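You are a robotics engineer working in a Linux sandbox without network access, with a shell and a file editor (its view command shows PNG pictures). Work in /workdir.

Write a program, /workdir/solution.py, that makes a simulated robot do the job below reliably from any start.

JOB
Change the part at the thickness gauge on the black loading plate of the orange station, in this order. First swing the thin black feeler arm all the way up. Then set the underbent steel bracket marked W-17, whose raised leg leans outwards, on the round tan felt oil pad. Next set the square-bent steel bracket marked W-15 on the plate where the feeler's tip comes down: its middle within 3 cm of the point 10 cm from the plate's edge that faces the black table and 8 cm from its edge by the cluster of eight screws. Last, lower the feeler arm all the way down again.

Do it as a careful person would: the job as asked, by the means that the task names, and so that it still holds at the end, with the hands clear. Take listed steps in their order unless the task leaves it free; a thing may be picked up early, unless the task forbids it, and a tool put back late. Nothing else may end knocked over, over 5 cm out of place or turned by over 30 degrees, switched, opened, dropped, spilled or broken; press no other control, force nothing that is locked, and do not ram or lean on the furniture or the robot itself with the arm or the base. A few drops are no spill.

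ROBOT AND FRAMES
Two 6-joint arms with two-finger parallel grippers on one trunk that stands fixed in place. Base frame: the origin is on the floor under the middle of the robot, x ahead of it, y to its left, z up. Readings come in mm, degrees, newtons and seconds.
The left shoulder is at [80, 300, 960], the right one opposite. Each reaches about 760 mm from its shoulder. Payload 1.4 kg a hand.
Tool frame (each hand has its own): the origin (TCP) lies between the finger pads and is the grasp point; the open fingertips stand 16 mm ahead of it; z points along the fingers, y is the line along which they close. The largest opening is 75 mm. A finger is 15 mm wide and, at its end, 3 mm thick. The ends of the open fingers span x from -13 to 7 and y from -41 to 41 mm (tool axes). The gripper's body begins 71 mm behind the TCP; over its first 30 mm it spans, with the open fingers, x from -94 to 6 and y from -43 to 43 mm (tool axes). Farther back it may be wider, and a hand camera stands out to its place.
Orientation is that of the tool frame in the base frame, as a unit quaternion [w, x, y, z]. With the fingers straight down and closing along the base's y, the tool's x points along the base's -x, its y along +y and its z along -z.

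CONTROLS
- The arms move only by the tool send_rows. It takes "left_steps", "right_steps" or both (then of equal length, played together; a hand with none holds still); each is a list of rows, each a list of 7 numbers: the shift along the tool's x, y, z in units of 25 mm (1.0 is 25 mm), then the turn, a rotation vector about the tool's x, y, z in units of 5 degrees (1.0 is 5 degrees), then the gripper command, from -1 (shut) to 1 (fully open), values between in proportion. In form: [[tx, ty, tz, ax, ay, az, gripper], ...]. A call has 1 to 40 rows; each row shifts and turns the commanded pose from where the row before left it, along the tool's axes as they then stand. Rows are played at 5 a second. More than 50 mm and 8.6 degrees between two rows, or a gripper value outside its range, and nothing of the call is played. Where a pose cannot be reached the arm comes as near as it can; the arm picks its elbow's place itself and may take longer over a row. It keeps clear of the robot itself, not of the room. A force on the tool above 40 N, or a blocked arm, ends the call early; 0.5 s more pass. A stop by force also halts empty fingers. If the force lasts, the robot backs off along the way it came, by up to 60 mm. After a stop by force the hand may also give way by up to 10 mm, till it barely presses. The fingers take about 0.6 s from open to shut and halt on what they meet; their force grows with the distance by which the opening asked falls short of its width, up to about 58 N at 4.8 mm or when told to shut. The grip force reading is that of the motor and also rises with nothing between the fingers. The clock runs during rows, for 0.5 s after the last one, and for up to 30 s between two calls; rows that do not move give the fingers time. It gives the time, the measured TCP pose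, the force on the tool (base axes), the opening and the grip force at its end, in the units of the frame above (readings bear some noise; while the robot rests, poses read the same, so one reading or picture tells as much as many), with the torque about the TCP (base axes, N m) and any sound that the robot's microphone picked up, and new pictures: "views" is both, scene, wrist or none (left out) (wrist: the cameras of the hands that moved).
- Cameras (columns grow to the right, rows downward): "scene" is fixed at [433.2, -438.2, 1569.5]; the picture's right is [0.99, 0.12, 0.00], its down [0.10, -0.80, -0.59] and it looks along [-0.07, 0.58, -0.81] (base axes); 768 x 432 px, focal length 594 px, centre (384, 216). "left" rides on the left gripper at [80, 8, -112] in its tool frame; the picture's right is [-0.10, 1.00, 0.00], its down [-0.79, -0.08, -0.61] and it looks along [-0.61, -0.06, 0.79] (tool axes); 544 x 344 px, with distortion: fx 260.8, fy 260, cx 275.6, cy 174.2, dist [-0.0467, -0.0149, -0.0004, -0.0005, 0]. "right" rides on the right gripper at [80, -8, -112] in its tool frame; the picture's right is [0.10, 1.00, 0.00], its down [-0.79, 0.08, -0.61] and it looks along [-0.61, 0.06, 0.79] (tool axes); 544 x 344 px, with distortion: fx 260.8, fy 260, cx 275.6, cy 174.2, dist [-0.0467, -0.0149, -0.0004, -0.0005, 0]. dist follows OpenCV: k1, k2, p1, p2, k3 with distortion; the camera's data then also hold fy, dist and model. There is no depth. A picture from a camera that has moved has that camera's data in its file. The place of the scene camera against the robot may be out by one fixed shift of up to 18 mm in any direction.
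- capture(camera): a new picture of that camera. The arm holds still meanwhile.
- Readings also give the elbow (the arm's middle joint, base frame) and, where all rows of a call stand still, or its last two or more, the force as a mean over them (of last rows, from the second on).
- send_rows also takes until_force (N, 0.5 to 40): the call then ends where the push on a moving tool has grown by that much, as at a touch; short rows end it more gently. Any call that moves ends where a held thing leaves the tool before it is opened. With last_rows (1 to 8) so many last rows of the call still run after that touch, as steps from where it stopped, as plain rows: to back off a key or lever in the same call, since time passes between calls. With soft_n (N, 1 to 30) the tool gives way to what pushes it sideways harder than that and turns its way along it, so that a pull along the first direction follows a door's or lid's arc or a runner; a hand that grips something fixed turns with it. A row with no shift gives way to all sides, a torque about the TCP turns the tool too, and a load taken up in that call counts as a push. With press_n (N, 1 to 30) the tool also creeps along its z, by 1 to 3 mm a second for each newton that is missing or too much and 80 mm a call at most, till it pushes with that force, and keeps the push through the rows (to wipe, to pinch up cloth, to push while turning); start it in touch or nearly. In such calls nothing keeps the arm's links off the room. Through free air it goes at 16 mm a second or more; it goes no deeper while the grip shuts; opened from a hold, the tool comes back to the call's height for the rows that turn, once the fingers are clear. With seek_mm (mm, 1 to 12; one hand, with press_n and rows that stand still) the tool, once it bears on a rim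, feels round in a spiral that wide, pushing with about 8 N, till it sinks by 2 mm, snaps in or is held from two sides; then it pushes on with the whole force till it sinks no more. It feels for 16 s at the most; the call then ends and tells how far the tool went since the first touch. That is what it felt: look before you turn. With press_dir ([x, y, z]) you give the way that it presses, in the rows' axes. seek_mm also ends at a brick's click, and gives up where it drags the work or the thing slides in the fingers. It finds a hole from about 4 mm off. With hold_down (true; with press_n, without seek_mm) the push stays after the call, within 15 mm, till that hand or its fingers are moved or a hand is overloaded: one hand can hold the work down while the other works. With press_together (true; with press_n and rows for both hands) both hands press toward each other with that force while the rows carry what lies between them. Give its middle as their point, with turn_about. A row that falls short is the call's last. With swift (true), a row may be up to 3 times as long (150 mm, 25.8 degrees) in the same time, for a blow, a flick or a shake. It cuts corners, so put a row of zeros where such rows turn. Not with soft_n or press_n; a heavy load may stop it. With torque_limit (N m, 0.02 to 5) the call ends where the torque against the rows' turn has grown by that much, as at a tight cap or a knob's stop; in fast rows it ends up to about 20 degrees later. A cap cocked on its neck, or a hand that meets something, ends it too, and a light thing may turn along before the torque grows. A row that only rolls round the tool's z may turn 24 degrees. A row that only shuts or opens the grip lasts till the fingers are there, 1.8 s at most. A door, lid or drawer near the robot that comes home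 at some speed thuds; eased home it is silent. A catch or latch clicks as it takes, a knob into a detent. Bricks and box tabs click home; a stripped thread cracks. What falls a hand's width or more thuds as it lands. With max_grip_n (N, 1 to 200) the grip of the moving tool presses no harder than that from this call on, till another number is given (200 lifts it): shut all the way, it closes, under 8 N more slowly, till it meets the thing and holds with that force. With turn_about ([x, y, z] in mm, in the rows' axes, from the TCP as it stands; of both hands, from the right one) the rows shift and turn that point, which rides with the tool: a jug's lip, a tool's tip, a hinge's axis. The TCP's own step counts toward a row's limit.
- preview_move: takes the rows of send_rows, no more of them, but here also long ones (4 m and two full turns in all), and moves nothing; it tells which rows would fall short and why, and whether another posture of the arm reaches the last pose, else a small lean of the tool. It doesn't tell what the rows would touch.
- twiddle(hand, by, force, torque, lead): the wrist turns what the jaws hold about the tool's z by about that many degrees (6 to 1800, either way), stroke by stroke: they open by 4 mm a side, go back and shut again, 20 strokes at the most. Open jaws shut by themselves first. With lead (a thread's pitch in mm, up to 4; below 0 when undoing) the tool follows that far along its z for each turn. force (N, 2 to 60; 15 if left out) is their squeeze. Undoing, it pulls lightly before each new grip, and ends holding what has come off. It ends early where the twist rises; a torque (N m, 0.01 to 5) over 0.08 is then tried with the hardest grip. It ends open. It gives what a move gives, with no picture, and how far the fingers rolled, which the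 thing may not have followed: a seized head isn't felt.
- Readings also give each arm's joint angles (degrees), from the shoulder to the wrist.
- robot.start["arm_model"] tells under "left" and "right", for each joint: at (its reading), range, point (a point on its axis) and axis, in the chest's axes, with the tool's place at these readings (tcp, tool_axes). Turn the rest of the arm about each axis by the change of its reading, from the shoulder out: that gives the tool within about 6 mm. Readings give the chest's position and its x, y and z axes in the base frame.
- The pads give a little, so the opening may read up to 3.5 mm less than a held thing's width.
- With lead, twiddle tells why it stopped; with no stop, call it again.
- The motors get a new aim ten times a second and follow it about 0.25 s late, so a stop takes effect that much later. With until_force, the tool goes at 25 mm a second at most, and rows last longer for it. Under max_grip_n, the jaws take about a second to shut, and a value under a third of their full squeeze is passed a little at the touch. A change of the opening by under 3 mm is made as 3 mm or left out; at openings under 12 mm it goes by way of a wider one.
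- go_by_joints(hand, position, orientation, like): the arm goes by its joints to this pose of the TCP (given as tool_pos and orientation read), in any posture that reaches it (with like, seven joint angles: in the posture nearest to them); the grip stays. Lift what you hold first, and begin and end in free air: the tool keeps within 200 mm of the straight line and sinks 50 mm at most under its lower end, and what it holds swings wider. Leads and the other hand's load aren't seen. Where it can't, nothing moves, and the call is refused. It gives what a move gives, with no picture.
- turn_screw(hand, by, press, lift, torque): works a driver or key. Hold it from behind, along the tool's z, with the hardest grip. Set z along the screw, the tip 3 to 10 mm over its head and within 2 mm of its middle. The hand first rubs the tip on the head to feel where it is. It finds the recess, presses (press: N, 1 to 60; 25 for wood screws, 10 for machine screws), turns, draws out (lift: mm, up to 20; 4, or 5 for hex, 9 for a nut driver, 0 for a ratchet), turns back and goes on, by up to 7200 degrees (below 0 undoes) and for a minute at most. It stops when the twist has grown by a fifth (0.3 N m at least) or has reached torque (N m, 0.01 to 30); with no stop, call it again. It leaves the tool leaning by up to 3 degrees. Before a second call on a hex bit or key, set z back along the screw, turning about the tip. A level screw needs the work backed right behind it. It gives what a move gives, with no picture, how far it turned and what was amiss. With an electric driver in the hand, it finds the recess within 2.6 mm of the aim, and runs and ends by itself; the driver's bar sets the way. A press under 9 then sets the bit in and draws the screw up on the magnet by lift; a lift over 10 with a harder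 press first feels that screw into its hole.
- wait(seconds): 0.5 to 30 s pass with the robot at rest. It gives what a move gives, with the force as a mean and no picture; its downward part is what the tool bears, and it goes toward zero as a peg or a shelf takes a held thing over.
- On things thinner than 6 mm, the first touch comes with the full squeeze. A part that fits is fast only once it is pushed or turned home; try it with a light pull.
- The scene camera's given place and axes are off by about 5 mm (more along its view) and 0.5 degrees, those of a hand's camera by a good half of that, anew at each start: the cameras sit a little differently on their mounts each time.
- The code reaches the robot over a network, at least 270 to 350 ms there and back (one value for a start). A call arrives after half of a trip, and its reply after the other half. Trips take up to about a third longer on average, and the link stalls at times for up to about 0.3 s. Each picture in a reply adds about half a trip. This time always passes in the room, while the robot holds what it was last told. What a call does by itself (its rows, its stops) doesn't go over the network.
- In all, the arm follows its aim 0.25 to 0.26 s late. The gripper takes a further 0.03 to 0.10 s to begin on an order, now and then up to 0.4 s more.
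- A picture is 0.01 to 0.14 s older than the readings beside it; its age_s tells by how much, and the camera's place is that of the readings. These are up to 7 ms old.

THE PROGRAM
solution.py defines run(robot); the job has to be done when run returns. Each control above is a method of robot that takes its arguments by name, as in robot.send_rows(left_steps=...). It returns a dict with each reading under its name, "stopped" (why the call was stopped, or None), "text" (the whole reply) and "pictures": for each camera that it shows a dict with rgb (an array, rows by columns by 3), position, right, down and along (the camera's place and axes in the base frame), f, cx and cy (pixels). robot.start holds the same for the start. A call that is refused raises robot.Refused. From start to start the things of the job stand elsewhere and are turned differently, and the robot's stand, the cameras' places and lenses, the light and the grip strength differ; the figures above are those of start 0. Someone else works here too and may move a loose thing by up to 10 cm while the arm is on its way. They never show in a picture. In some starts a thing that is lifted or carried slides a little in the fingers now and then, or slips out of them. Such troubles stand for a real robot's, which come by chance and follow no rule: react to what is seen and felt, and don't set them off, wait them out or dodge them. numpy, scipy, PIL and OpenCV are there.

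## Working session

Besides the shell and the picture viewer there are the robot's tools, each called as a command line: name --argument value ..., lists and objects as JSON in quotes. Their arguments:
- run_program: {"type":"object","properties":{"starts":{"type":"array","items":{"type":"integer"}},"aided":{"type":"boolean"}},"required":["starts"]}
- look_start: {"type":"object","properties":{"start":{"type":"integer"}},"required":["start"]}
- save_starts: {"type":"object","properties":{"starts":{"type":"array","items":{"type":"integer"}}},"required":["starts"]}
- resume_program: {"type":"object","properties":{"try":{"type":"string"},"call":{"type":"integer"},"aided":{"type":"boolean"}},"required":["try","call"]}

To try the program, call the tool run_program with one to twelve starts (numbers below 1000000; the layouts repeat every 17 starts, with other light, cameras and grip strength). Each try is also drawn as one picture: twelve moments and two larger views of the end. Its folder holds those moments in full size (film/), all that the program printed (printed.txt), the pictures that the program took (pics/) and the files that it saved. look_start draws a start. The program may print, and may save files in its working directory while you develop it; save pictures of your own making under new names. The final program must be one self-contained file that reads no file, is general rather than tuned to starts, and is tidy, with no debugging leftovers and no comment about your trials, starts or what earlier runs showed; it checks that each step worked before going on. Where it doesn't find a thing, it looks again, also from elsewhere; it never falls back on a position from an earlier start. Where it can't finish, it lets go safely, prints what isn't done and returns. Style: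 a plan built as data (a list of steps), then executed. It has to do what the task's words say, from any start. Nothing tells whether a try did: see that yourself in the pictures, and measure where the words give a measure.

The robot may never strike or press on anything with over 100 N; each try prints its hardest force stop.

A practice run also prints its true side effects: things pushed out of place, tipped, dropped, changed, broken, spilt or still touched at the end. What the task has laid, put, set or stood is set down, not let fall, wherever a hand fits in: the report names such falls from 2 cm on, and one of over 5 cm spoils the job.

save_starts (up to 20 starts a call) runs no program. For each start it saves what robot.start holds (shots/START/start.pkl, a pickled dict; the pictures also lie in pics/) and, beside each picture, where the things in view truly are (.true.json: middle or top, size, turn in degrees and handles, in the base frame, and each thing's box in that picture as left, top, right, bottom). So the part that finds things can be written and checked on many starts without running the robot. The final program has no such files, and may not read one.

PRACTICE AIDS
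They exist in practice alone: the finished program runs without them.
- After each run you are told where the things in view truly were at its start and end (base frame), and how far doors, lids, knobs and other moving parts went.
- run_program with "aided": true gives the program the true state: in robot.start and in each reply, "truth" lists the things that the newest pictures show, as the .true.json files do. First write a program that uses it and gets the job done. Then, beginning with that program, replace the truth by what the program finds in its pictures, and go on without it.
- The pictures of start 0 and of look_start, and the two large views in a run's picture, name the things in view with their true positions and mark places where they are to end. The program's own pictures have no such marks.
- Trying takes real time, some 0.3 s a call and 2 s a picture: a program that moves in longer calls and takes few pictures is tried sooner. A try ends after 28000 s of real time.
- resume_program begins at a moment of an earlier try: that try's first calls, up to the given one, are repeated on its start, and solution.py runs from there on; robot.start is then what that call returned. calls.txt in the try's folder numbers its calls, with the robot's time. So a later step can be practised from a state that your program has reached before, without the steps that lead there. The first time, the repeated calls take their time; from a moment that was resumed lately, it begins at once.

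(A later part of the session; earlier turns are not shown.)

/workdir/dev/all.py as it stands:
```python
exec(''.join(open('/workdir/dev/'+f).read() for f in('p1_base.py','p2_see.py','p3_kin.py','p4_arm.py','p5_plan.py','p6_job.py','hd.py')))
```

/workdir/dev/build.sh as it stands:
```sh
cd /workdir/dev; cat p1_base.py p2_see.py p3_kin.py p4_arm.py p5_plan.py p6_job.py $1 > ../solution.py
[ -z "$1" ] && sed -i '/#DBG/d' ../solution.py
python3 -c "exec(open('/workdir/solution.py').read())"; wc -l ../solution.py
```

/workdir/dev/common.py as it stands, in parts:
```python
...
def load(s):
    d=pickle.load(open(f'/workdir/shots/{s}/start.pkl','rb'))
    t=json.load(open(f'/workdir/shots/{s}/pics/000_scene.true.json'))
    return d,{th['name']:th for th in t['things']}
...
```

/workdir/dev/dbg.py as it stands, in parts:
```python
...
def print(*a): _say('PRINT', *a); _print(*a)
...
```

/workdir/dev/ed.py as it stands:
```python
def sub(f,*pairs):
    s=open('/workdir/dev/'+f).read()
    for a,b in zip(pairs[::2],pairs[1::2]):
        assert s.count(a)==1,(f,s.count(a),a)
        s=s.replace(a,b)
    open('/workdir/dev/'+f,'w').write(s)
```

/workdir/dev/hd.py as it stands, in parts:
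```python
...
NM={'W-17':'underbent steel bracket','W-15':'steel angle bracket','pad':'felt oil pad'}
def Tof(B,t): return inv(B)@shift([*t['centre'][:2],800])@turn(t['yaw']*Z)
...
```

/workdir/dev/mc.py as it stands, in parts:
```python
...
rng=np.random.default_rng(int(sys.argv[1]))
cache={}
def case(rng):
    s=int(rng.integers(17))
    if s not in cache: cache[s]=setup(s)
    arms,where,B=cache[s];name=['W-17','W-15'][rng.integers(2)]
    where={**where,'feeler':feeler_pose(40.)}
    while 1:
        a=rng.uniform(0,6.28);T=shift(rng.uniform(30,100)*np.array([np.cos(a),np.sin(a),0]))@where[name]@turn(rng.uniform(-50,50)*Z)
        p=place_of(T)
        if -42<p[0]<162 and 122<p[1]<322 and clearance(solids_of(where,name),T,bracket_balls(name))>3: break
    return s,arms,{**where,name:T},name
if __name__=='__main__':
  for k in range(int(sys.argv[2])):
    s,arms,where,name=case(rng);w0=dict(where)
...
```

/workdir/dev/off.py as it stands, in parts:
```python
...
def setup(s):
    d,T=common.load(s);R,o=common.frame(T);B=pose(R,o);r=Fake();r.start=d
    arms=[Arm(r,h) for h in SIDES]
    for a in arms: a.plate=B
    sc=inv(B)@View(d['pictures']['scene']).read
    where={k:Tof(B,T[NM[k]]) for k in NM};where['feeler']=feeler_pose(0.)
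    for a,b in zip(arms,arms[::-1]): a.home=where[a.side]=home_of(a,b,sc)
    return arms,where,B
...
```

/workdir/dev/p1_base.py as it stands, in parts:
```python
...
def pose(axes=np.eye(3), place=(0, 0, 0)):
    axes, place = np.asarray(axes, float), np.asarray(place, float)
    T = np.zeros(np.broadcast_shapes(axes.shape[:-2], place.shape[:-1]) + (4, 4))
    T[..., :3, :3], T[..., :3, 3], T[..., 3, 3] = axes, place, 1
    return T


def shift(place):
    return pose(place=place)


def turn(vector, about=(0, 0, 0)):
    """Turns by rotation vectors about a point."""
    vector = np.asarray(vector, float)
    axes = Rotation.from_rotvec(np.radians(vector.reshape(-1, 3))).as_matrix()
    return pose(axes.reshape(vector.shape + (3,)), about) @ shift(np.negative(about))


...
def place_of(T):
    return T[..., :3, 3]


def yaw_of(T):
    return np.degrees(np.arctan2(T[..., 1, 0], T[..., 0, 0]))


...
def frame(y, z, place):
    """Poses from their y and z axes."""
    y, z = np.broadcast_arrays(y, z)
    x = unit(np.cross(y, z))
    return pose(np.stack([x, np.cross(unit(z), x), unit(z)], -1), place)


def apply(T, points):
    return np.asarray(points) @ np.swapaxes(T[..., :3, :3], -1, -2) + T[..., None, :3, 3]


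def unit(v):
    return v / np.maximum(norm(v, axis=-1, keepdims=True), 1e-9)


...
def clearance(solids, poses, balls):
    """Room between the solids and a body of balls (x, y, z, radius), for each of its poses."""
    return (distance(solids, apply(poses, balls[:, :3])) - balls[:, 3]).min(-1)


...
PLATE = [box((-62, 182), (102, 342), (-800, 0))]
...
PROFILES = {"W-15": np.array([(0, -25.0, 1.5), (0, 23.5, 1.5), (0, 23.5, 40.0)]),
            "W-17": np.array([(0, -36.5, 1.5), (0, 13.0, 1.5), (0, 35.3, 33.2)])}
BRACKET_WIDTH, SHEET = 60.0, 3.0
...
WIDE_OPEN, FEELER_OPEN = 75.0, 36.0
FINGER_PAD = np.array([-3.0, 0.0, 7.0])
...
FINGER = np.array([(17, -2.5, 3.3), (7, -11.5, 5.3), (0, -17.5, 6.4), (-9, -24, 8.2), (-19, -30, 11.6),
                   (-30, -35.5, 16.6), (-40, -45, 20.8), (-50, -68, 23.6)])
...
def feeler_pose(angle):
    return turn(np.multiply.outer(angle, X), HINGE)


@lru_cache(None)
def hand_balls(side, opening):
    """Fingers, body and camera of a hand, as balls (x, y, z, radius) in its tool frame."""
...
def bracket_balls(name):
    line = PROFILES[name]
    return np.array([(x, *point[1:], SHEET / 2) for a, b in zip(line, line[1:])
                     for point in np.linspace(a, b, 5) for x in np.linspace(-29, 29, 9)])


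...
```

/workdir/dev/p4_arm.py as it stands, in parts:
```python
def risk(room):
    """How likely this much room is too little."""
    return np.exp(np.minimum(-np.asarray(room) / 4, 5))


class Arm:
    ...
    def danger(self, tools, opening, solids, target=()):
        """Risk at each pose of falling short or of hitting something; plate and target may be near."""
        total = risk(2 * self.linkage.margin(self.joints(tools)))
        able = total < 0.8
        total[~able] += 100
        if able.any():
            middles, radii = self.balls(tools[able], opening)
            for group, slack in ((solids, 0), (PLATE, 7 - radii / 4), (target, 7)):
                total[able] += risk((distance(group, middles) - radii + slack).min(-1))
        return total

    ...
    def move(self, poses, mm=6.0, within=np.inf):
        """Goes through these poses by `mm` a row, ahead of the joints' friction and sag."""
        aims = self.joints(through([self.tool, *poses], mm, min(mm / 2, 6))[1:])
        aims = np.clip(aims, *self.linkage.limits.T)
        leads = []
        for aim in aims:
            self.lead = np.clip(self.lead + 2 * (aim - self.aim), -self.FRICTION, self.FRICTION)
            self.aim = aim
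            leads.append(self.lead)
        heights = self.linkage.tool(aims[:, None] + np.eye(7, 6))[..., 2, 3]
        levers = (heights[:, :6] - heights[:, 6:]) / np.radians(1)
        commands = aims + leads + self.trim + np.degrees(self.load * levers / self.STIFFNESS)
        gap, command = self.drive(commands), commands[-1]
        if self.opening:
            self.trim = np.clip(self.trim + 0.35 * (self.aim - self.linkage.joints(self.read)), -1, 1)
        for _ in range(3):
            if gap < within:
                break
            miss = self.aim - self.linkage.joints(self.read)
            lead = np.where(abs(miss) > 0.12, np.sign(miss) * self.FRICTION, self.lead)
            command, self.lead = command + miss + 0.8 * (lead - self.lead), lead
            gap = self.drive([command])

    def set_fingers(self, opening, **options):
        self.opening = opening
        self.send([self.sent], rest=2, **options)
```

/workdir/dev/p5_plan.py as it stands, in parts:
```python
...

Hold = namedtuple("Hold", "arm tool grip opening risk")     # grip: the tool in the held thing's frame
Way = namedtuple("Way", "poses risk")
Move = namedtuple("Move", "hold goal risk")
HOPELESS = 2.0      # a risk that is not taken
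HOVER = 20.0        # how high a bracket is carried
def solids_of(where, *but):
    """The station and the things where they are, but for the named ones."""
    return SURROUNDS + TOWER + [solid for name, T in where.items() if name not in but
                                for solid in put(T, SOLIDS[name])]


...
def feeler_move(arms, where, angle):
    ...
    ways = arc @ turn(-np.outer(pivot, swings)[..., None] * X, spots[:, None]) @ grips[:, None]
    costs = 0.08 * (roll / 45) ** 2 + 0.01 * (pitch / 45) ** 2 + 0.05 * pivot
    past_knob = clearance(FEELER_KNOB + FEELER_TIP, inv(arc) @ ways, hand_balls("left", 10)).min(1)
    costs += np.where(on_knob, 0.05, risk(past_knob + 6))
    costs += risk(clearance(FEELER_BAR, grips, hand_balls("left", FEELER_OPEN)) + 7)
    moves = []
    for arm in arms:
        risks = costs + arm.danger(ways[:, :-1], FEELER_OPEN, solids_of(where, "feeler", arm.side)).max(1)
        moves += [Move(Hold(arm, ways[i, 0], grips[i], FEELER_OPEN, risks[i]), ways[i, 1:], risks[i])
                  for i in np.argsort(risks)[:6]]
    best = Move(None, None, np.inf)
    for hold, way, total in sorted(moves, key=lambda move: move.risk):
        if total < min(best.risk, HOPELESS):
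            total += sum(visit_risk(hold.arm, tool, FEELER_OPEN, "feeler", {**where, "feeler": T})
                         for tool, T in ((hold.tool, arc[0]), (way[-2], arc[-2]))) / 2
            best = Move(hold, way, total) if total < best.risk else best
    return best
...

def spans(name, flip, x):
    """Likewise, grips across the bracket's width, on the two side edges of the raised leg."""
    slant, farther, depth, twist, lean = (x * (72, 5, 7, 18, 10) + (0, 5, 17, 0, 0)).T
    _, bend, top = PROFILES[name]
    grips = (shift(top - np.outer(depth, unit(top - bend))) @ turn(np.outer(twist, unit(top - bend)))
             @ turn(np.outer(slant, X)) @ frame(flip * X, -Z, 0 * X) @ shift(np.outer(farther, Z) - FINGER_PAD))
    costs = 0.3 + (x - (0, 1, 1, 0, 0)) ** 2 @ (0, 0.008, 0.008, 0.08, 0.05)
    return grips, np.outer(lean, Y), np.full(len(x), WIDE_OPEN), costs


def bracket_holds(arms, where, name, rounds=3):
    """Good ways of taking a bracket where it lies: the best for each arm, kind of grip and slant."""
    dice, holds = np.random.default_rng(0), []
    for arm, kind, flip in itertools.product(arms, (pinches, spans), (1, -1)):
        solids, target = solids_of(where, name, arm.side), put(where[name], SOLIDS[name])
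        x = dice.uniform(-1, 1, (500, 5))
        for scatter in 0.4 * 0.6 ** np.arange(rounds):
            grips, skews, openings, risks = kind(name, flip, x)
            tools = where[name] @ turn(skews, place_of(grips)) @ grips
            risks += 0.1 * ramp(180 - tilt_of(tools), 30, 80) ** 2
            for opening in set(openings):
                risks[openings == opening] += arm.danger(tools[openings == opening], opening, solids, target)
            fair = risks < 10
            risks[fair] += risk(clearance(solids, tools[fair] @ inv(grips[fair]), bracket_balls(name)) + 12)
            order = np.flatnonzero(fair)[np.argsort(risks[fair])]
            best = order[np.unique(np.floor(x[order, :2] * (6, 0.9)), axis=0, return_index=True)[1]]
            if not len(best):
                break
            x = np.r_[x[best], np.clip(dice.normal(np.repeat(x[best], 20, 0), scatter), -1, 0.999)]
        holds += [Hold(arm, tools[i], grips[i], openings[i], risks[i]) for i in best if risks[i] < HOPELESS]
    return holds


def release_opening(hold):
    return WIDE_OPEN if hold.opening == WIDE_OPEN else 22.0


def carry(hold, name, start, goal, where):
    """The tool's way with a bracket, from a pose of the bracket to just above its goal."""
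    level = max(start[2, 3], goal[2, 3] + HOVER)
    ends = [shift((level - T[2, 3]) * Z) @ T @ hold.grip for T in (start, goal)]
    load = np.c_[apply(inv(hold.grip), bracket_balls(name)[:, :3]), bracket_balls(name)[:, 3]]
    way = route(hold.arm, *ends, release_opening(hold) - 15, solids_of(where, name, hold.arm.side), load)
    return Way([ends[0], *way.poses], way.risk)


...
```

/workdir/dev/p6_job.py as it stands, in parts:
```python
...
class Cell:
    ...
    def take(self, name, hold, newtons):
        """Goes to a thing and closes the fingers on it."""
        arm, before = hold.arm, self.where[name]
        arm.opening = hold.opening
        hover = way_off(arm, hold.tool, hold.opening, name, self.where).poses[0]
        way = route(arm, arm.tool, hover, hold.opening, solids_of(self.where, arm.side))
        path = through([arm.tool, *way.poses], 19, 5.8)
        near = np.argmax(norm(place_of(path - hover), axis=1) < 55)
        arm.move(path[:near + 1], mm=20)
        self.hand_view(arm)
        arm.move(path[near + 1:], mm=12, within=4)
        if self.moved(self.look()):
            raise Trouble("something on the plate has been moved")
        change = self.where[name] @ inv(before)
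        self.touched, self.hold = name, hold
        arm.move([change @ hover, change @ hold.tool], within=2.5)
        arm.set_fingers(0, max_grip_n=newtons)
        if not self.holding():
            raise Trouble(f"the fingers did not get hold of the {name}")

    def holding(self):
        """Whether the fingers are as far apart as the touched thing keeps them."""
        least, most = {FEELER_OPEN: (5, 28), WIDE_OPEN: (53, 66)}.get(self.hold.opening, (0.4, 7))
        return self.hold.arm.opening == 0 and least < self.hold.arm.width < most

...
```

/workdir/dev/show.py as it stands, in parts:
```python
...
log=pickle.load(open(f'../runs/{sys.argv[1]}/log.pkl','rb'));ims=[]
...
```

```bash
cd /workdir/dev; python3 - <<'E'
exec(open('off.py').read().split("if __name__")[0])
for s in range(17):
    d,T=common.load(s);R,o=common.frame(T);B=pose(R,o);w={k:Tof(B,T[NM[k]]) for k in NM}
    print(s,o[:2].round(),round(yaw_of(B)),*[f'{k} {place_of(w[k])[:2].round()} {yaw_of(w[k]):.0f}' for k in NM])
E
python3 - <<'E'
s=open('/workdir/dev/mc.py').read()
a=s.index('def case');b=s.index("if __name__=='__main__':\n  for k")
open('/workdir/dev/mc2.py','w').write(s[:a]+'''def case(rng):
    s=int(rng.integers(17))
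    if s not in cache: cache[s]=setup(s)
    arms,where,B=cache[s]
    where={**where,'feeler':feeler_pose(40.)}
    while 1:
        for n,lo,hi in (('W-17',(5,200),(55,305)),('W-15',(30,120),(150,180)),('pad',(110,240),(158,320))):
            where[n]=shift([*rng.uniform(lo,hi),0])@turn(rng.uniform(0,360)*Z)
        if all(clearance(solids_of({**where,'feeler':feeler_pose(1.5)},n),where[n],bracket_balls(n))>3 for n in ('W-17','W-15')): break
    return s,arms,where,'W-15'
'''+s[b:])
E
export OMP_NUM_THREADS=1 OPENBLAS_NUM_THREADS=1; (timeout 560 python3 mc2.py 1 80 > /tmp/mc1.txt 2>&1 & timeout 560 python3 mc2.py 2 80 > /tmp/mc2.txt 2>&1; wait); cat /tmp/mc[12].txt | wc -l; cat /tmp/mc[12].txt | awk -F'|' '{split($2,a," ");split($3,b," "); if (a[2]>1||b[2]>1||a[2]=="inf"||b[2]=="inf") print}'
```

```text
0 [ 628. -192.] 45 W-17 [ 30. 286.] 137 W-15 [ 88. 134.] 42 pad [148. 288.] 78
1 [ 663. -157.] 45 W-17 [ 33. 273.] 151 W-15 [127. 173.] -92 pad [153. 292.] 103
2 [ 593. -157.] 45 W-17 [ 51. 181.] -87 W-15 [131. 155.] 99 pad [112. 296.] 83
3 [ 628. -192.] 45 W-17 [ 18. 298.] 43 W-15 [124. 151.] -92 pad [152. 243.] 171
4 [ 628. -122.] 45 W-17 [ 38. 272.] -7 W-15 [105. 151.] 112 pad [141. 264.] -97
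5 [ 663. -157.] 45 W-17 [ 16. 281.] 101 W-15 [ 73. 152.] 71 pad [131. 261.] -43
6 [ 628. -192.] 45 W-17 [ 42. 238.] 174 W-15 [102. 132.] -64 pad [150. 266.] 107
7 [ 628. -192.] 45 W-17 [ 27. 250.] -133 W-15 [ 94. 151.] -16 pad [148. 264.] -105
8 [ 593. -157.] 45 W-17 [ 15. 278.] 10 W-15 [ 95. 162.] -89 pad [120. 265.] -151
9 [ 628. -192.] 45 W-17 [ 21. 257.] 0 W-15 [ 49. 130.] -36 pad [141. 260.] -135
10 [630. 308.] 90 W-17 [ 38. 200.] 1 W-15 [145. 168.] -5 pad [145. 308.] -103
11 [ 628. -192.] 45 W-17 [ 13. 289.] -14 W-15 [ 83. 154.] 118 pad [126. 308.] -99
12 [ 628. -192.] 45 W-17 [ 14. 269.] -77 W-15 [ 64. 130.] -6 pad [131. 248.] -83
13 [ 593. -157.] 45 W-17 [ 21. 301.] 72 W-15 [ 35. 127.] -121 pad [138. 293.] -135
14 [ 628. -192.] 45 W-17 [ 18. 300.] -143 W-15 [143. 137.] -75 pad [154. 266.] 0
15 [ 628. -192.] 45 W-17 [  4. 279.] -154 W-15 [106. 136.] 94 pad [131. 258.] -126
16 [630. 258.] 90 W-17 [ 42. 239.] 171 W-15 [104. 126.] 28 pad [145. 296.] -171
160
1.17 L0 W-15 [ 54. 141.] y-164 | r 1.10 h 0.47 o 75 top 39 | r 1.20 h 0.25 o 56 top 20 minhold 0.25
1.19 L11 W-15 [134. 123.] y-115 | r 1.10 h 0.09 o 24 top 39 | r 1.89 h 0.71 o 75 top 20 minhold 0.62
1.29 L9 W-15 [129. 140.] y-112 | r 0.77 h 0.11 o 32 top 39 | r 1.12 h 0.52 o 75 top 25 minhold 0.50
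2.41 L3 W-15 [ 48. 145.] y163 | r 0.69 h 0.12 o 24 top 39 | r 1.65 h 0.32 o 56 top 20 minhold 0.21
2.55 L15 W-15 [143. 151.] y-82 | r 1.20 h 0.10 o 24 top 39 | r 1.47 h 0.77 o 75 top 20 minhold 0.77
2.60 L0 W-15 [149. 137.] y-93 | r 2.19 h 0.18 o 40 top 39 | r 4.68 h 1.79 o 75 top 20 minhold 1.79
2.62 L7 W-15 [ 49. 138.] y-179 | r 1.06 h 0.40 o 75 top 39 | r 2.19 h 1.30 o 75 top 21 minhold 0.25
2.68 L0 W-15 [ 51. 136.] y-155 | r 0.81 h 0.10 o 24 top 39 | r 1.18 h 0.48 o 75 top 20 minhold 0.29
```

run_program --starts '[48,65,82,24,18,27]' --aided true

```text
start 48: the program ran to its end; ended at 192 s after 98 calls; force stops 0; side effects: none; picture: runs/009_start48/film.png
truly, at the start (base frame, mm): thickness feeler arm middle [547.0, -112.0, 808.0], turned to -0.0 degrees (shut 0.0, open 40.0); underbent steel bracket middle [429.0, 33.0, 817.0], turned -98.0 degrees; felt oil pad middle [549.0, 105.0, 809.0], turned 45.0 degrees; steel angle bracket middle [632.0, 6.0, 820.0], turned -30.0 degrees; thickness feeler spot top [470.0, -11.0, 800.0], turned 45.0 degrees; thin steel cover plate middle [732.0, -378.0, 761.0], turned 41.0 degrees; third sensor pin middle [508.0, -652.0, 767.0], slid to -0.0 (shut 0.0, open 0.0); wide jaw gripper middle [158.0, 627.0, 735.0], turned 45.0 degrees
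truly, at the end (base frame, mm): thickness feeler arm middle [548.0, -112.0, 810.0], turned to 0.5 degrees (shut 0.0, open 40.0); underbent steel bracket middle [551.0, 109.0, 836.0], turned -15.0 degrees; felt oil pad middle [549.0, 105.0, 809.0], turned 45.0 degrees; steel angle bracket middle [496.0, -33.0, 820.0], turned -14.0 degrees; thickness feeler spot top [470.0, -11.0, 800.0], turned 45.0 degrees
truly, parts that move: thickness feeler arm turns from 0 (shut) to 40 (open) degrees: -0 at the start, -0 to 40 on the way, 0.5 at the end; third sensor pin slides from 0 (shut) to 0 (open) mm: -0 at the start, -0 to -0 on the way, -0 at the end
Step: swing the feeler arm all the way up
Step: set W-17 on the oil pad
Step: set W-15 under the feeler
Step: lower the feeler arm all the way
The job is done.

start 65: the program ran to its end; ended at 242 s after 114 calls; force stops 0; side effects: none; picture: runs/009_start65/film.png
truly, at the start (base frame, mm): thickness feeler arm middle [547.0, -112.0, 808.0], turned to -0.0 degrees (shut 0.0, open 40.0); underbent steel bracket middle [429.0, 33.0, 817.0], turned -98.0 degrees; felt oil pad middle [549.0, 105.0, 809.0], turned 45.0 degrees; steel angle bracket middle [632.0, 6.0, 820.0], turned -30.0 degrees; thickness feeler spot top [470.0, -11.0, 800.0], turned 45.0 degrees; thin steel cover plate middle [732.0, -378.0, 761.0], turned 41.0 degrees; third sensor pin middle [508.0, -652.0, 767.0], slid to -0.0 (shut 0.0, open 0.0); wide jaw gripper middle [158.0, 627.0, 735.0], turned 45.0 degrees
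truly, at the end (base frame, mm): thickness feeler arm middle [548.0, -112.0, 810.0], turned to 0.5 degrees (shut 0.0, open 40.0); underbent steel bracket middle [544.0, 105.0, 836.0], turned 60.0 degrees; felt oil pad middle [549.0, 105.0, 809.0], turned 45.0 degrees; steel angle bracket middle [500.0, -33.0, 820.0], turned -5.0 degrees; thickness feeler spot top [470.0, -11.0, 800.0], turned 45.0 degrees
truly, parts that move: thickness feeler arm turns from 0 (shut) to 40 (open) degrees: -0 at the start, -0 to 40 on the way, 0.5 at the end; third sensor pin slides from 0 (shut) to 0 (open) mm: -0 at the start, -0 to -0 on the way, -0 at the end
Step: swing the feeler arm all the way up
Step: set W-17 on the oil pad
Step: set W-15 under the feeler
Trouble: the fingers did not get hold of the W-15
Step: set W-15 under the feeler
Step: lower the feeler arm all the way
The job is done.

start 82: the program ran to its end; ended at 213 s after 104 calls; force stops 0; side effects: none; picture: runs/009_start82/film.png
truly, at the start (base frame, mm): thickness feeler arm middle [547.0, -112.0, 808.0], turned to -0.0 degrees (shut 0.0, open 40.0); underbent steel bracket middle [429.0, 33.0, 817.0], turned -98.0 degrees; felt oil pad middle [549.0, 105.0, 809.0], turned 45.0 degrees; steel angle bracket middle [632.0, 6.0, 820.0], turned -30.0 degrees; thickness feeler spot top [470.0, -11.0, 800.0], turned 45.0 degrees; thin steel cover plate middle [732.0, -378.0, 761.0], turned 41.0 degrees; third sensor pin middle [508.0, -652.0, 767.0], slid to -0.0 (shut 0.0, open 0.0); wide jaw gripper middle [158.0, 627.0, 735.0], turned 45.0 degrees
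truly, at the end (base frame, mm): thickness feeler arm middle [548.0, -112.0, 810.0], turned to 0.5 degrees (shut 0.0, open 40.0); underbent steel bracket middle [553.0, 113.0, 836.0], turned -30.0 degrees; felt oil pad middle [549.0, 105.0, 809.0], turned 45.0 degrees; steel angle bracket middle [500.0, -33.0, 820.0], turned -5.0 degrees; thickness feeler spot top [470.0, -11.0, 800.0], turned 45.0 degrees
truly, parts that move: thickness feeler arm turns from 0 (shut) to 40 (open) degrees: -0 at the start, -0 to 40 on the way, 0.5 at the end; third sensor pin slides from 0 (shut) to 0 (open) mm: -0 at the start, -0 to -0 on the way, -0 at the end
Step: swing the feeler arm all the way up
Step: set W-17 on the oil pad
Step: set W-15 under the feeler
Step: lower the feeler arm all the way
The job is done.

start 24: the program ran to its end; ended at 209 s after 101 calls; force stops 0; side effects: none; picture: runs/009_start24/film.png
truly, at the start (base frame, mm): thickness feeler arm middle [547.0, -112.0, 808.0], turned to -0.0 degrees (shut 0.0, open 40.0); underbent steel bracket middle [470.0, 4.0, 817.0], turned -88.0 degrees; felt oil pad middle [546.0, 99.0, 809.0], turned -60.0 degrees; steel angle bracket middle [588.0, -19.0, 820.0], turned 29.0 degrees; thickness feeler spot top [470.0, -11.0, 800.0], turned 45.0 degrees; thin steel cover plate middle [732.0, -378.0, 761.0], turned 41.0 degrees; third sensor pin middle [508.0, -652.0, 767.0], slid to -0.0 (shut 0.0, open 0.0)
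truly, at the end (base frame, mm): thickness feeler arm middle [548.0, -112.0, 810.0], turned to 0.5 degrees (shut 0.0, open 40.0); underbent steel bracket middle [543.0, 100.0, 836.0], turned 46.0 degrees; felt oil pad middle [546.0, 99.0, 809.0], turned -60.0 degrees; steel angle bracket middle [498.0, -35.0, 820.0], turned -5.0 degrees; thickness feeler spot top [470.0, -11.0, 800.0], turned 45.0 degrees
truly, parts that move: thickness feeler arm turns from 0 (shut) to 40 (open) degrees: -0 at the start, -0 to 40 on the way, 0.5 at the end; third sensor pin slides from 0 (shut) to 0 (open) mm: -0 at the start, -0 to -0 on the way, -0 at the end
Step: swing the feeler arm all the way up
Step: set W-17 on the oil pad
Step: set W-15 under the feeler
Step: lower the feeler arm all the way
The job is done.

start 18: the program ran to its end; ended at 204 s after 107 calls; force stops 0; side effects: none; picture: runs/009_start18/film.png
truly, at the start (base frame, mm): thickness feeler arm middle [583.0, -76.0, 808.0], turned to -0.0 degrees (shut 0.0, open 40.0); underbent steel bracket middle [493.0, 59.0, 817.0], turned -164.0 degrees; felt oil pad middle [565.0, 158.0, 809.0], turned 148.0 degrees; steel angle bracket middle [631.0, 55.0, 820.0], turned -47.0 degrees; thickness feeler spot top [506.0, 25.0, 800.0], turned 45.0 degrees; thin steel cover plate middle [767.0, -343.0, 761.0], turned 41.0 degrees; wide jaw gripper middle [193.0, 663.0, 735.0], turned 45.0 degrees
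truly, at the end (base frame, mm): thickness feeler arm middle [583.0, -77.0, 810.0], turned to 0.5 degrees (shut 0.0, open 40.0); underbent steel bracket middle [568.0, 152.0, 836.0], turned -151.0 degrees; felt oil pad middle [565.0, 158.0, 809.0], turned 148.0 degrees; steel angle bracket middle [536.0, -9.0, 820.0], turned -45.0 degrees; thickness feeler spot top [506.0, 25.0, 800.0], turned 45.0 degrees
truly, parts that move: thickness feeler arm turns from 0 (shut) to 40 (open) degrees: -0 at the start, -0 to 40 on the way, 0.5 at the end
Step: swing the feeler arm all the way up
Step: set W-17 on the oil pad
Step: set W-15 under the feeler
Step: lower the feeler arm all the way
The job is done.

start 27: the program ran to its end; ended at 186 s after 96 calls; force stops 0; side effects: none; picture: runs/009_start27/film.png
truly, at the start (base frame, mm): thickness feeler arm middle [516.0, 308.0, 808.0], turned to -0.0 degrees (shut 0.0, open 40.0); underbent steel bracket middle [430.0, 346.0, 817.0], turned 91.0 degrees; felt oil pad middle [322.0, 453.0, 809.0], turned -13.0 degrees; steel angle bracket middle [462.0, 453.0, 820.0], turned 85.0 degrees; thickness feeler spot top [390.0, 325.0, 800.0], turned 90.0 degrees
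truly, at the end (base frame, mm): thickness feeler arm middle [517.0, 308.0, 810.0], turned to 0.5 degrees (shut 0.0, open 40.0); underbent steel bracket middle [324.0, 461.0, 836.0], turned 46.0 degrees; felt oil pad middle [322.0, 453.0, 809.0], turned -13.0 degrees; steel angle bracket middle [433.0, 325.0, 820.0], turned -9.0 degrees; thickness feeler spot top [390.0, 325.0, 800.0], turned 90.0 degrees
truly, parts that move: thickness feeler arm turns from 0 (shut) to 40 (open) degrees: -0 at the start, -0 to 40 on the way, 0.5 at the end
Step: swing the feeler arm all the way up
Step: set W-17 on the oil pad
Step: set W-15 under the feeler
Step: lower the feeler arm all the way
The job is done.
```

```bash
cd /workdir/dev; for s in 65 48 82; do echo == $s; sed -n '/TAKE W-15/,/lower the/p' ../runs/009_start$s/trace.txt | grep -v "go_b\|moved\|fix " | grep -B1 "true\|TAKE\|Trouble" | sed -E 's/ +/ /g; s/\[ /[/g; s/ t[0-9]+\.[0-9] F/ F/; s/send //; s/LOCATE.*W-15/LOC/' | cut -c1-150 | grep -v '^--'; done; cat show2.py show.py
```

```text
== 65
TAKE W-15 right risk 0.77 open 75 tilt 47 skew [-0 2 -0] at [-2 17 25] cpu 25
 #63 r n9 F[-8.9, -4.9, 0.4] w75.0 g0.0 
 move r to [159 142 25] miss [-0.6 0.9 0.9] [-0.1 -0.3 -0.1] q[26 72 22 40 16 -10] [true [143 137] z0 y-75 t0]
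 #64 r n3 F[7.9, -3.1, 8.8] w1.6 g50.3 
PRINT Trouble: the fingers did not get hold of the W-15
 move r to [-267 348 276] miss [-1.6 0.1 2.7] [0.2 -0.4 0 ] q[60 -28 93 84 -18 32] 
 #71 LOC [148 96 0] y-4 t0 q0.47/167 [true [147 96] z0 y-3 t0] |
PRINT Step: set W-15 under the feeler
TAKE W-15 right risk 0.17 open 48 tilt 53 skew [-8 0 -31] at [-24 24 29] cpu 34
 #78 r n12 F[-6.4, -4.4, 0.5] w47.7 g0.1 
 move r to [125 120 29] miss [0 0.6 0.5] [0.2 0.3 -0 ] q[31 59 51 19 -20 10] [true [147 96] z0 y-3 t0]
 #81 r n2 F[-1.3, 0.1, -3.8] w1.2 g50.3 
 move r to [129 120 52] miss [0.1 -0.9 0.9] [-0.1 -0.1 0 ] q[31 57 49 22 -20 9] [true [133 86] z19 y-35 t7]
 in hand W-15 [132 83 23] y-35 t7 [true [134 86] z19 y-35 t7] slid [3.7 -0.6 1.1] [-0.1 2.1 0.2] q0.65
 #86 r n2 F[2.7, 1.4, -3.0] w1.2 g49.9 
 move r to [24 237 55] miss [1.2 0.1 -1.2] [-0.2 -0.3 0 ] q[44 34 88 17 -36 37] [true [21 202] z21 y-50 t1]
 in hand W-15 [20 202 21] y-50 t0 [true [21 202] z21 y-50 t1] slid [-0 -0.6 -1.1] [0.1 -0 0 ] q0.64
 #90 r n7 F[0.2, -0.8, 1.0] w1.2 g50.2 
 move r to [25 236 36] miss [1 -0.2 1.2] [-0.2 -0.2 -0 ] q[44 36 89 13 -36 37] [true [22 203] z6 y-50 t0]
 #91 r n4 F[0.0, -0.6, 2.5] w1.2 g49.6 
 move r to [25 236 30] miss [0.8 0.1 0.5] [-0.3 -0.1 0 ] q[44 37 89 12 -36 37] [true [22 203] z0 y-50 t0]
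 move r to [-267 348 276] miss [-0.9 1.2 0.5] [0.4 -0.6 -0 ] q[60 -28 93 84 -18 32] 
 #98 LOC [21 203 0] y-51 t0 q0.56/204 [true [22 203] z0 y-50 t0] |
== 48
TAKE W-15 right risk 0.77 open 75 tilt 49 skew [-0 -10 0] at [-1 18 26] cpu 23
 #64 r n9 F[-9.9, -6.5, 1.3] w75.0 g0.1 
 move r to [160 143 26] miss [0.9 -0.7 1.7] [-0.4 -0.4 0.2] q[28 65 38 27 8 -17] [true [143 137] z0 y-75 t0]
 #66 r n5 F[0.7, -0.8, -3.9] w60.5 g37.0 
 move r to [161 142 48] miss [0.5 0.5 -4.1] [0.2 0.1 -0.1] q[28 63 36 29 7 -17] [true [143 134] z14 y-76 t0]
 #68 only 1.9 screws
 in hand W-15 [142 136 17] y-76 t1 [true [143 134] z14 y-76 t0] slid [3.2 0 -1.4] [-5.8 2.1 7 ] q0.55
 #70 r n20 F[4.2, 2.5, -1.3] w60.3 g36.5 
 move r to [35 215 47] miss [0.4 1.2 -1.2] [0.1 0 0.2] q[29 33 91 8 18 -26] [true [18 203] z16 y-60 t1]
 in hand W-15 [17 202 17] y-60 t0 [true [18 203] z16 y-60 t1] slid [0.7 -0.5 0.6] [0.3 -0.4 0 ] q0.59
 #74 r n6 F[-0.7, -2.3, 0.4] w60.3 g36.4 
 move r to [35 216 32] miss [1 1.3 0.3] [0.3 -0.2 0.4] q[30 35 91 7 18 -26] [true [20 205] z4 y-59 t1]
 #75 r n4 F[-0.9, -1.9, 1.6] w60.3 g35.5 
 move r to [35 216 26] miss [0.5 1.7 1.4] [0.2 0.1 0.5] q[30 36 91 5 18 -26] [true [21 206] z0 y-59 t2]
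 move r to [-215 228 264] miss [0.3 -2.7 1.8] [-0.4 -0.3 0.1] q[20 -13 85 78 14 -20] 
 #82 LOC [18 205 0] y-60 t0 q0.51/207 [true [19 206] z0 y-59 t0] |
== 82
TAKE W-15 right risk 0.72 open 75 tilt 48 skew [-0 -3 -0] at [-2 18 27] cpu 24
 #68 r n9 F[-7.7, -5.4, 1.0] w74.9 g0.0 
 move r to [160 143 27] miss [-0.4 0.2 2.4] [-0.1 -0.1 -0.3] q[27 68 31 33 11 -11] [true [143 137] z0 y-75 t0]
 #71 r n2 F[7.4, 3.3, -2.1] w57.3 g39.3 
 move r to [160 144 50] miss [0.4 0 1.1] [-0 -0 0] q[27 67 28 37 10 -11] [true [143 134] z19 y-75 t0]
 #73 only 1.8 screws
 in hand W-15 [144 138 21] y-75 t3 [true [143 134] z19 y-75 t0] slid [1.3 1.2 1.3] [-0.6 -1.7 0.2] q0.55
 #76 r n2 F[4.0, 2.3, -2.2] w57.3 g38.5 
 move r to [33 215 50] miss [0.1 -0.6 0.6] [-0.2 -0.2 0 ] q[27 37 80 24 28 -30] [true [21 201] z18 y-50 t3]
 in hand W-15 [20 201 19] y-50 t1 [true [21 201] z18 y-50 t3] slid [0.8 -1.6 0.8] [-0.1 0.7 0.5] q0.50
 #80 r n6 F[-1.4, -0.8, 0.9] w57.3 g38.3 
 move r to [33 217 34] miss [1.7 -0.4 1.1] [0.1 -0.3 0.3] q[27 38 82 20 29 -30] [true [23 203] z5 y-49 t2]
 #81 r n4 F[-2.0, -1.5, 3.4] w57.3 g38.5 
 move r to [33 217 28] miss [1.3 0.3 1.2] [0.1 -0.1 0.3] q[27 39 83 19 29 -30] [true [22 203] z0 y-49 t2]
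 move r to [-210 276 264] miss [1 -0.7 2.1] [-0.1 -0.1 0.2] q[34 -16 88 76 2 1] 
 #88 LOC [21 203 0] y-50 t0 q0.42/203 [true [22 203] z0 y-50 t0] |
exec(open('all.py').read())
ims=[]
for arg in sys.argv[1:]:
    run,cam,*ns=arg.split(':')
    for L in pickle.load(open(f'../runs/{run}/log.pkl','rb')):
        if str(L['n']) not in ns: continue
        w=truth_of(L) if L['B'] is not None else L['where']
        v=views_of(L)[cam];im=np.uint8(v.rgb).copy()
        for n,T in w.items():
            if n in LOOKS:
                for p in v.project(apply(T,LOOKS[n].edges)): cv2.circle(im,tuple(np.int32(p*8)),5,(0,255,0),-1,cv2.LINE_AA,3)
        for p in v.project(SCREWS): cv2.circle(im,tuple(np.int32(p*8)),10,(255,0,0),-1,cv2.LINE_AA,3)
        for p in v.project(v.rings((-120, 40), (240, 400))): cv2.circle(im,tuple(np.int32(p*8)),40,(0,100,255),1,cv2.LINE_AA,3)
        cv2.putText(im,f"{run} {cam} {L['n']} {v.exact}",(3,12),0,0.45,(0,255,0));ims.append(im)
mont(ims,3)
exec(open('all.py').read())
log=pickle.load(open(f'../runs/{sys.argv[1]}/log.pkl','rb'));ims=[]
print([L['n'] for L in log])
for L in log:
    if str(L['n']) not in sys.argv[2:]: continue
    w=truth_of(L) if L['B'] is not None else L['where']
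    for k,v in views_of(L).items():
        im,M=zoom(v,grid((-50,180),(110,330),(0,40)),600)
        m=cv2.warpAffine(np.uint8(v.depth<9e3),M,(600,600));cv2.drawContours(im,cv2.findContours(m,cv2.RETR_LIST,cv2.CHAIN_APPROX_NONE)[0],-1,(0,0,255),1)
        for n,T in w.items():
            if n not in LOOKS: continue
            for p in v.project(apply(T,LOOKS[n].edges)): cv2.circle(im,tuple(np.int32((p*M[0,0]+M[:,2])*8)),8,(0,255,0),-1,cv2.LINE_AA,3)
            print(k,n,v.rate(LOOKS[n],T[None],1.2).ravel(),end=' ')
        print();ims.append(im)
mont(ims,3)
```

```bash
cd /workdir/dev; cat > t21.py <<'E'
exec(open('all.py').read())
import glob
for f in sorted(glob.glob('../runs/00[4-9]*/log.pkl')):
    run=f.split('/')[2];LL=pickle.load(open(f,'rb'));last=None
    for L in LL:
        h=L.get('hold')
        if h and h[2]==75 and L['touched']!='feeler':
            name=L['touched'] or (last or 'W-15')
            if name==last: continue
            last=name
            _,bend,top=PROFILES[name];out=[]
            for sx in (-30,30):
                P=apply(inv(h[1]),np.linspace(bend,top,80)+sx*X)
                ins=(P[:,2]<17)&(P[:,0]<5)&(P[:,0]>np.interp(-P[:,2],-FINGER[:,0],FINGER[:,1]))
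                out.append((P[ins][[0,-1]][:,[0,2]].round().tolist() if ins.any() else None))
            print(run,L['n'],name,place_of(h[1]),'twist',np.degrees(np.arccos(abs(h[1][0,1]))).round(),out)
E
python3 t21.py; python3 show.py 009_start65 62
```

```text
006_start6 42 W-17 [-0.  24.3 26.5] twist 0.0 [[[5.0, 7.0], [-13.0, 1.0]], [[5.0, 7.0], [-13.0, 1.0]]]
009_start48 69 W-15 [-1.4 18.2 25.7] twist 15.0 [[[5.0, 2.0], [-9.0, -12.0]], [[-2.0, 17.0], [-10.0, 9.0]]]
009_start65 71 W-15 [-1.6 17.4 24.7] twist 14.0 [[[5.0, 3.0], [-10.0, -11.0]], [[-2.0, 17.0], [-5.0, 14.0]]]
009_start82 74 W-15 [-1.6 18.3 27.4] twist 17.0 [[[5.0, -0.0], [-7.0, -11.0]], None]
[13, 19, 29, 35, 41, 45, 56, 62, 71, 77, 84, 89, 98, 104, 114]
left feeler [5.1 7.5] left W-17 [11.5 64. ] left pad [ 8.2 55.5] left W-15 [22.8 69. ] 
right feeler [0. 0.] right W-17 [34.1 67.7] right pad [ 9.2 55.5] right W-15 [60.1 72.2] 
scene feeler [19.6 93.8] scene W-17 [30.5 56.8] scene pad [17.4 39.5] scene W-15 [0. 0.] 
```

View /tmp/o.png

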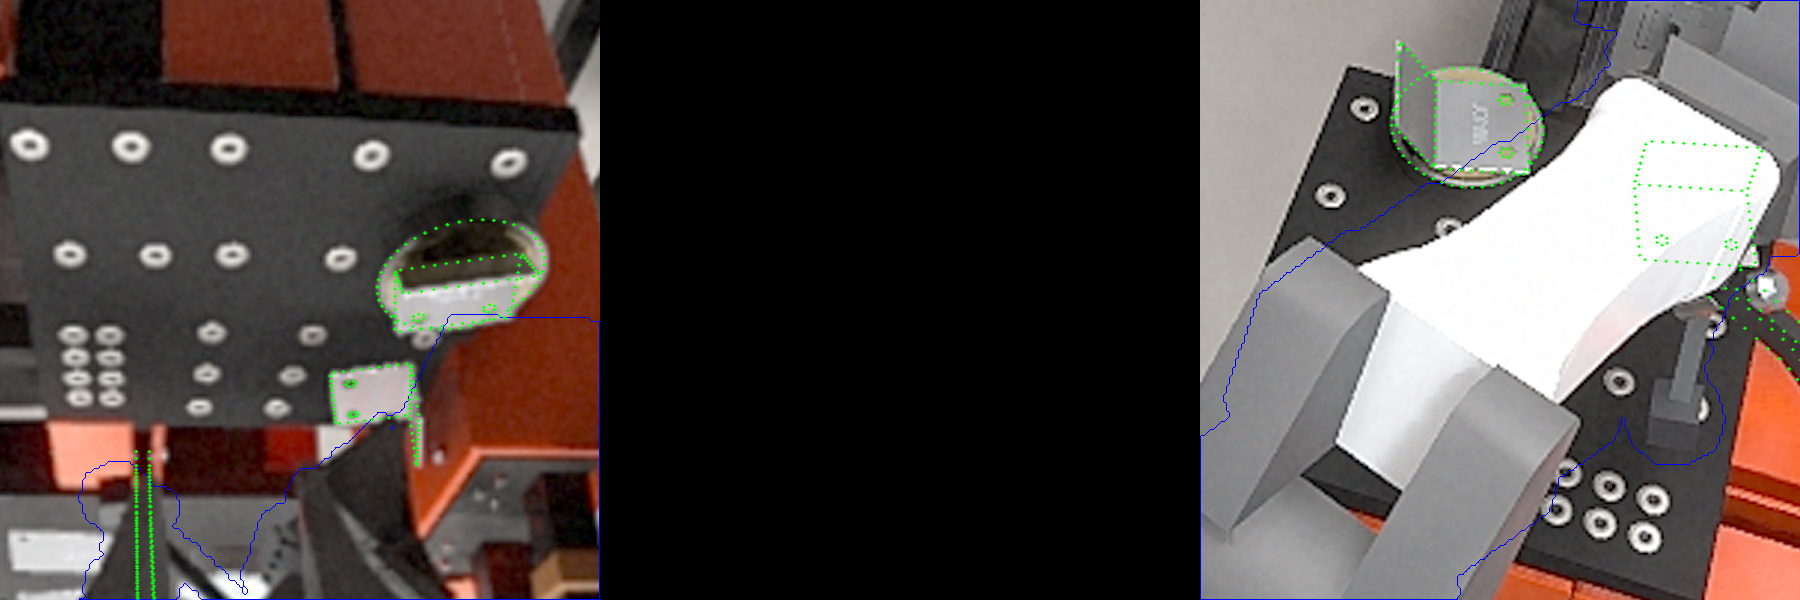

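```bash
cd /workdir/dev; cat > /tmp/e.py <<'E'
from ed import sub
s=open('p5_plan.py').read()
a=s.index('def spans(');b=s.index('def bracket_holds')
s=s[:a]+'''def spans(name, flip, x):
    """Likewise, grips across the bracket's width, on the two side edges of the raised leg."""
    slant, farther, depth, twist, lean = (x * (72, 6, 7, 12, 10) + (0, 6, 17, 0, 0)).T
    _, bend, top = PROFILES[name]
    up = unit(top - bend)
    grips = (shift(top - np.outer(depth, up)) @ turn(np.outer(twist, up)) @ turn(np.outer(slant, X))
             @ frame(flip * X, -Z, 0 * X) @ shift(np.outer(farther, Z) - FINGER_PAD))
    edges = [np.linspace(bend, top, 20) + side * BRACKET_WIDTH / 2 * X for side in (-1, 1)]
    bite = np.minimum(*[on_finger(apply(inv(grips), edge)).max(1) for edge in edges])
    costs = 0.25 + risk(2 * bite - 4) + (x - (0, 1, 1, 0, 0)) ** 2 @ (0, 0.004, 0.008, 0.06, 0.05)
    return grips, np.outer(lean, Y), np.full(len(x), WIDE_OPEN), costs


'''+s[b:]
a=s.index('def release_opening');b=s.index('def carry')
s=s[:a]+s[b:]
open('p5_plan.py','w').write(s.replace('release_opening(hold) - 15','hold.widths[1]').replace('release_opening(hold)','hold.release'))
sub('p5_plan.py','''Hold = namedtuple("Hold", "arm tool grip opening risk")     # grip: the tool in the held thing's frame
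''','''class Hold(namedtuple("Hold", "arm tool grip opening widths risk")):
    """A way to hold a thing: grip is the tool in the thing's frame, widths the range of a good grip."""

    @property
    def release(self):
        return min(self.widths[1] + 15, WIDE_OPEN)


''','FEELER_OPEN, risks[i]), ways','FEELER_OPEN, (5, 28), risks[i]), ways',
'for arm, kind, flip in itertools.product(arms, (pinches, spans), (1, -1)):','for arm, (kind, widths), flip in itertools.product(arms, kinds, (1, -1)):',
'    dice, holds = np.random.default_rng(0), []\n','    dice, holds = np.random.default_rng(0), []\n    kinds = (pinches, (0.4, 7)), (spans, (54.5, 66))\n',
'''        holds += [Hold(arm, tools[i], grips[i], openings[i], risks[i]) for i in best if risks[i] < HOPELESS]''',
'''        holds += [Hold(arm, tools[i], grips[i], openings[i], widths, risks[i])
                  for i in best if risks[i] < HOPELESS]''',
'HOPELESS = 2.0','HOPELESS = 3.0')
sub('p1_base.py','''@lru_cache(None)
def hand_balls''','''def on_finger(points):
    """How far within the outline of a finger's face these points of the tool frame lie."""
    x, z = points[..., 0], points[..., 2]
    back = np.interp(-z, -FINGER[:, 0], FINGER[:, 1])
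    return np.min([FINGER[0, 0] - z, 5 - x, 0.77 * (x - back)], 0)


@lru_cache(None)
def hand_balls''')
sub('p4_arm.py','((solids, 0), (PLATE','((solids, np.maximum(4 - radii / 2, 0)), (PLATE',
'        if self.opening:\n','        if self.squeeze < 3:\n')
sub('p6_job.py','release_opening(hold)','hold.release','arm.set_fingers(0, max_grip_n','arm.set_fingers(max(hold.widths[0] - 5, 0), max_grip_n',
'''        least, most = {FEELER_OPEN: (5, 28), WIDE_OPEN: (53, 66)}.get(self.hold.opening, (0.4, 7))
        return self.hold.arm.opening == 0 and least < self.hold.arm.width < most''','''        least, most = self.hold.widths
        return self.hold.arm.opening < least < self.hold.arm.width < most''')
E
PYTHONPATH=. python3 /tmp/e.py; bash build.sh dbg.py; export OMP_NUM_THREADS=1; (python3 off.py 14 7 6 1 3 0 2 4 > /tmp/a.txt & python3 off.py 5 8 9 10 11 12 13 15 16 > /tmp/b.txt; wait); cat /tmp/[ab].txt | grep -v "^  up\|^  down" | sed -E 's/^([0-9]+) .*/\1/; s/ +/ /g; s/\. / /g; s/\.\]/]/g; s/\[ /[/g' | tr '\n' ' ' | sed -E 's/s ([0-9]+)  W17/\n\1 W17/g; s/ W15/\n   W15/g'
```

```text
1372 ../solution.py
14  W17 l risk 1.57 hold 0.14 open 32 tilt 54 skew [6 0 15] at [-14 31 27] q [-19 57 50 70 -54 50] goal [155 271] -15 2.0s 
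   W15 r risk 3.07 hold 1.12 open 75 tilt 48 skew [-0 -4 -0] at [-1 20 17] q [27 71 25 37 13 -17] goal [14 200] -80 4.4
7 W17 l risk 0.32 hold 0.16 open 32 tilt 52 skew [10 -0 10] at [3 31 28] q [-22 62 39 63 -51 38] goal [150 268] -30 1.9s 
   W15 r risk 0.22 hold 0.04 open 32 tilt 36 skew [-4 0 -7] at [-2 24 29] q [33 59 42 44 -10 6] goal [17 204] -60 4.6
6 W17 r risk 0.42 hold 0.20 open 40 tilt 62 skew [1 -0 -26] at [17 30 26] q [27 35 109 -26 6 36] goal [145 265] 105 1.7s 
   W15 l risk 0.24 hold 0.07 open 32 tilt 43 skew [-4 -0 7] at [-13 24 32] q [-30 58 46 33 9 -16] goal [20 204] -50 4.2
1 W17 r risk 0.53 hold 0.11 open 24 tilt 58 skew [1 0 -3] at [0 31 27] q [32 40 95 -13 6 39] goal [149 291] 105 2.1s 
   W15 l risk 0.66 hold 0.32 open 32 tilt 42 skew [18 0 5] at [-9 24 31] q [-23 58 46 34 1 26] goal [20 206] -40 5.1
3 W17 l risk 0.55 hold 0.09 open 24 tilt 46 skew [1 -0 -2] at [4 33 29] q [-39 19 121 -5 -10 61] goal [148 240] 120 2.4s 
   W15 l risk 0.58 hold 0.32 open 40 tilt 50 skew [12 -0 17] at [3 24 30] q [-29 57 52 20 7 10] goal [17 204] -60 4.7
0 W17 r risk 0.37 hold 0.09 open 24 tilt 49 skew [0 0 1] at [7 32 28] q [33 29 107 -6 5 45] goal [143 285] 120 2.9s 
   W15 r risk 0.42 hold 0.18 open 56 tilt 35 skew [-11 -0 -43] at [3 24 28] q [29 53 53 39 0 -18] goal [17 204] -60 6.2
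2 W17 l risk 0.42 hold 0.16 open 32 tilt 42 skew [6 0 10] at [-23 32 28] q [-20 45 71 34 -31 -5] goal [115 301] -30 2.6s 
   W15 l risk 0.37 hold 0.04 open 32 tilt 34 skew [-5 0 5] at [1 24 30] q [-30 52 53 41 3 4] goal [14 216] 0 7.6
4 W17 l risk 0.32 hold 0.09 open 24 tilt 37 skew [2 0 4] at [2 34 32] q [-34 20 120 4 10 101] goal [139 269] 30 2.4s 
   W15 l risk 0.45 hold 0.03 open 24 tilt 37 skew [-1 -0 6] at [3 24 26] q [-28 54 51 39 7 -8] goal [8 216] 10 5.3
5 W17 r risk 0.36 hold 0.08 open 24 tilt 41 skew [2 0 1] at [-8 34 31] q [50 39 91 14 -23 -96] goal [126 260] 105 3.5s 
   W15 l risk 0.53 hold 0.07 open 32 tilt 42 skew [2 0 6] at [17 24 32] q [-25 57 47 40 -23 25] goal [2 204] 90 6.0
8 W17 l risk 0.25 hold 0.08 open 24 tilt 34 skew [5 0 -2] at [-3 34 31] q [-52 22 113 19 23 76] goal [116 269] 45 4.2s 
   W15 l risk 0.21 hold 0.04 open 24 tilt 29 skew [1 0 -6] at [-10 24 29] q [-25 54 48 51 -11 22] goal [17 204] -60 10.0
9 W17 l risk 0.26 hold 0.08 open 24 tilt 40 skew [-1 -0 -0] at [5 34 32] q [-48 31 104 10 22 88] goal [140 265] 15 3.3s 
   W15 r risk 0.34 hold 0.06 open 32 tilt 40 skew [-6 0 -10] at [-0 24 27] q [32 53 53 40 -25 23] goal [17 204] -60 6.1
10 W17 l risk 0.26 hold 0.08 open 24 tilt 39 skew [-1 0 0] at [4 34 32] q [-8 9 135 1 19 82] goal [141 310] 60 2.9s 
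   W15 l risk 0.54 hold 0.06 open 40 tilt 34 skew [-2 0 -19] at [-5 24 30] q [16 23 101 31 24 -45] goal [20 210] -130 5.8
11 W17 l risk 0.34 hold 0.09 open 24 tilt 47 skew [2 -0 -1] at [7 33 31] q [-50 30 116 -5 30 100] goal [123 313] 30 2.9s 
   W15 r risk 0.51 hold 0.06 open 40 tilt 31 skew [-6 0 -20] at [11 24 30] q [39 60 46 60 -28 -106] goal [2 204] 90 5.7
12 W17 l risk 0.29 hold 0.09 open 24 tilt 37 skew [-0 0 0] at [-11 34 31] q [-21 56 47 71 -36 5] goal [130 253] 15 2.5s 
   W15 r risk 0.36 hold 0.06 open 32 tilt 30 skew [-3 -0 -8] at [8 24 30] q [28 59 39 52 -1 -4] goal [20 204] -50 5.2
13 W17 r risk 0.27 hold 0.07 open 24 tilt 44 skew [-0 -0 1] at [1 32 29] q [37 32 108 1 22 98] goal [133 295] 75 3.4s 
   W15 l risk 0.27 hold 0.08 open 32 tilt 43 skew [-4 0 7] at [-13 24 32] q [-27 57 45 44 -30 31] goal [17 204] -60 7.3
15 W17 r risk 0.46 hold 0.20 open 40 tilt 45 skew [11 -0 -20] at [-6 32 29] q [27 43 74 31 34 -7] goal [128 254] 150 2.3s 
   W15 l risk 0.47 hold 0.05 open 32 tilt 47 skew [3 0 8] at [3 24 28] q [-31 57 50 25 -4 -1] goal [2 210] 60 5.2
16 W17 l risk 0.46 hold 0.18 open 40 tilt 59 skew [7 0 -23] at [18 29 25] q [-23 42 83 71 58 -76] goal [141 292] 135 2.7s 
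   W15 l risk 0.37 hold 0.04 open 32 tilt 24 skew [-1 0 8] at [13 24 30] q [12 33 82 53 -22 64] goal [14 216] 0 7.9s 
```

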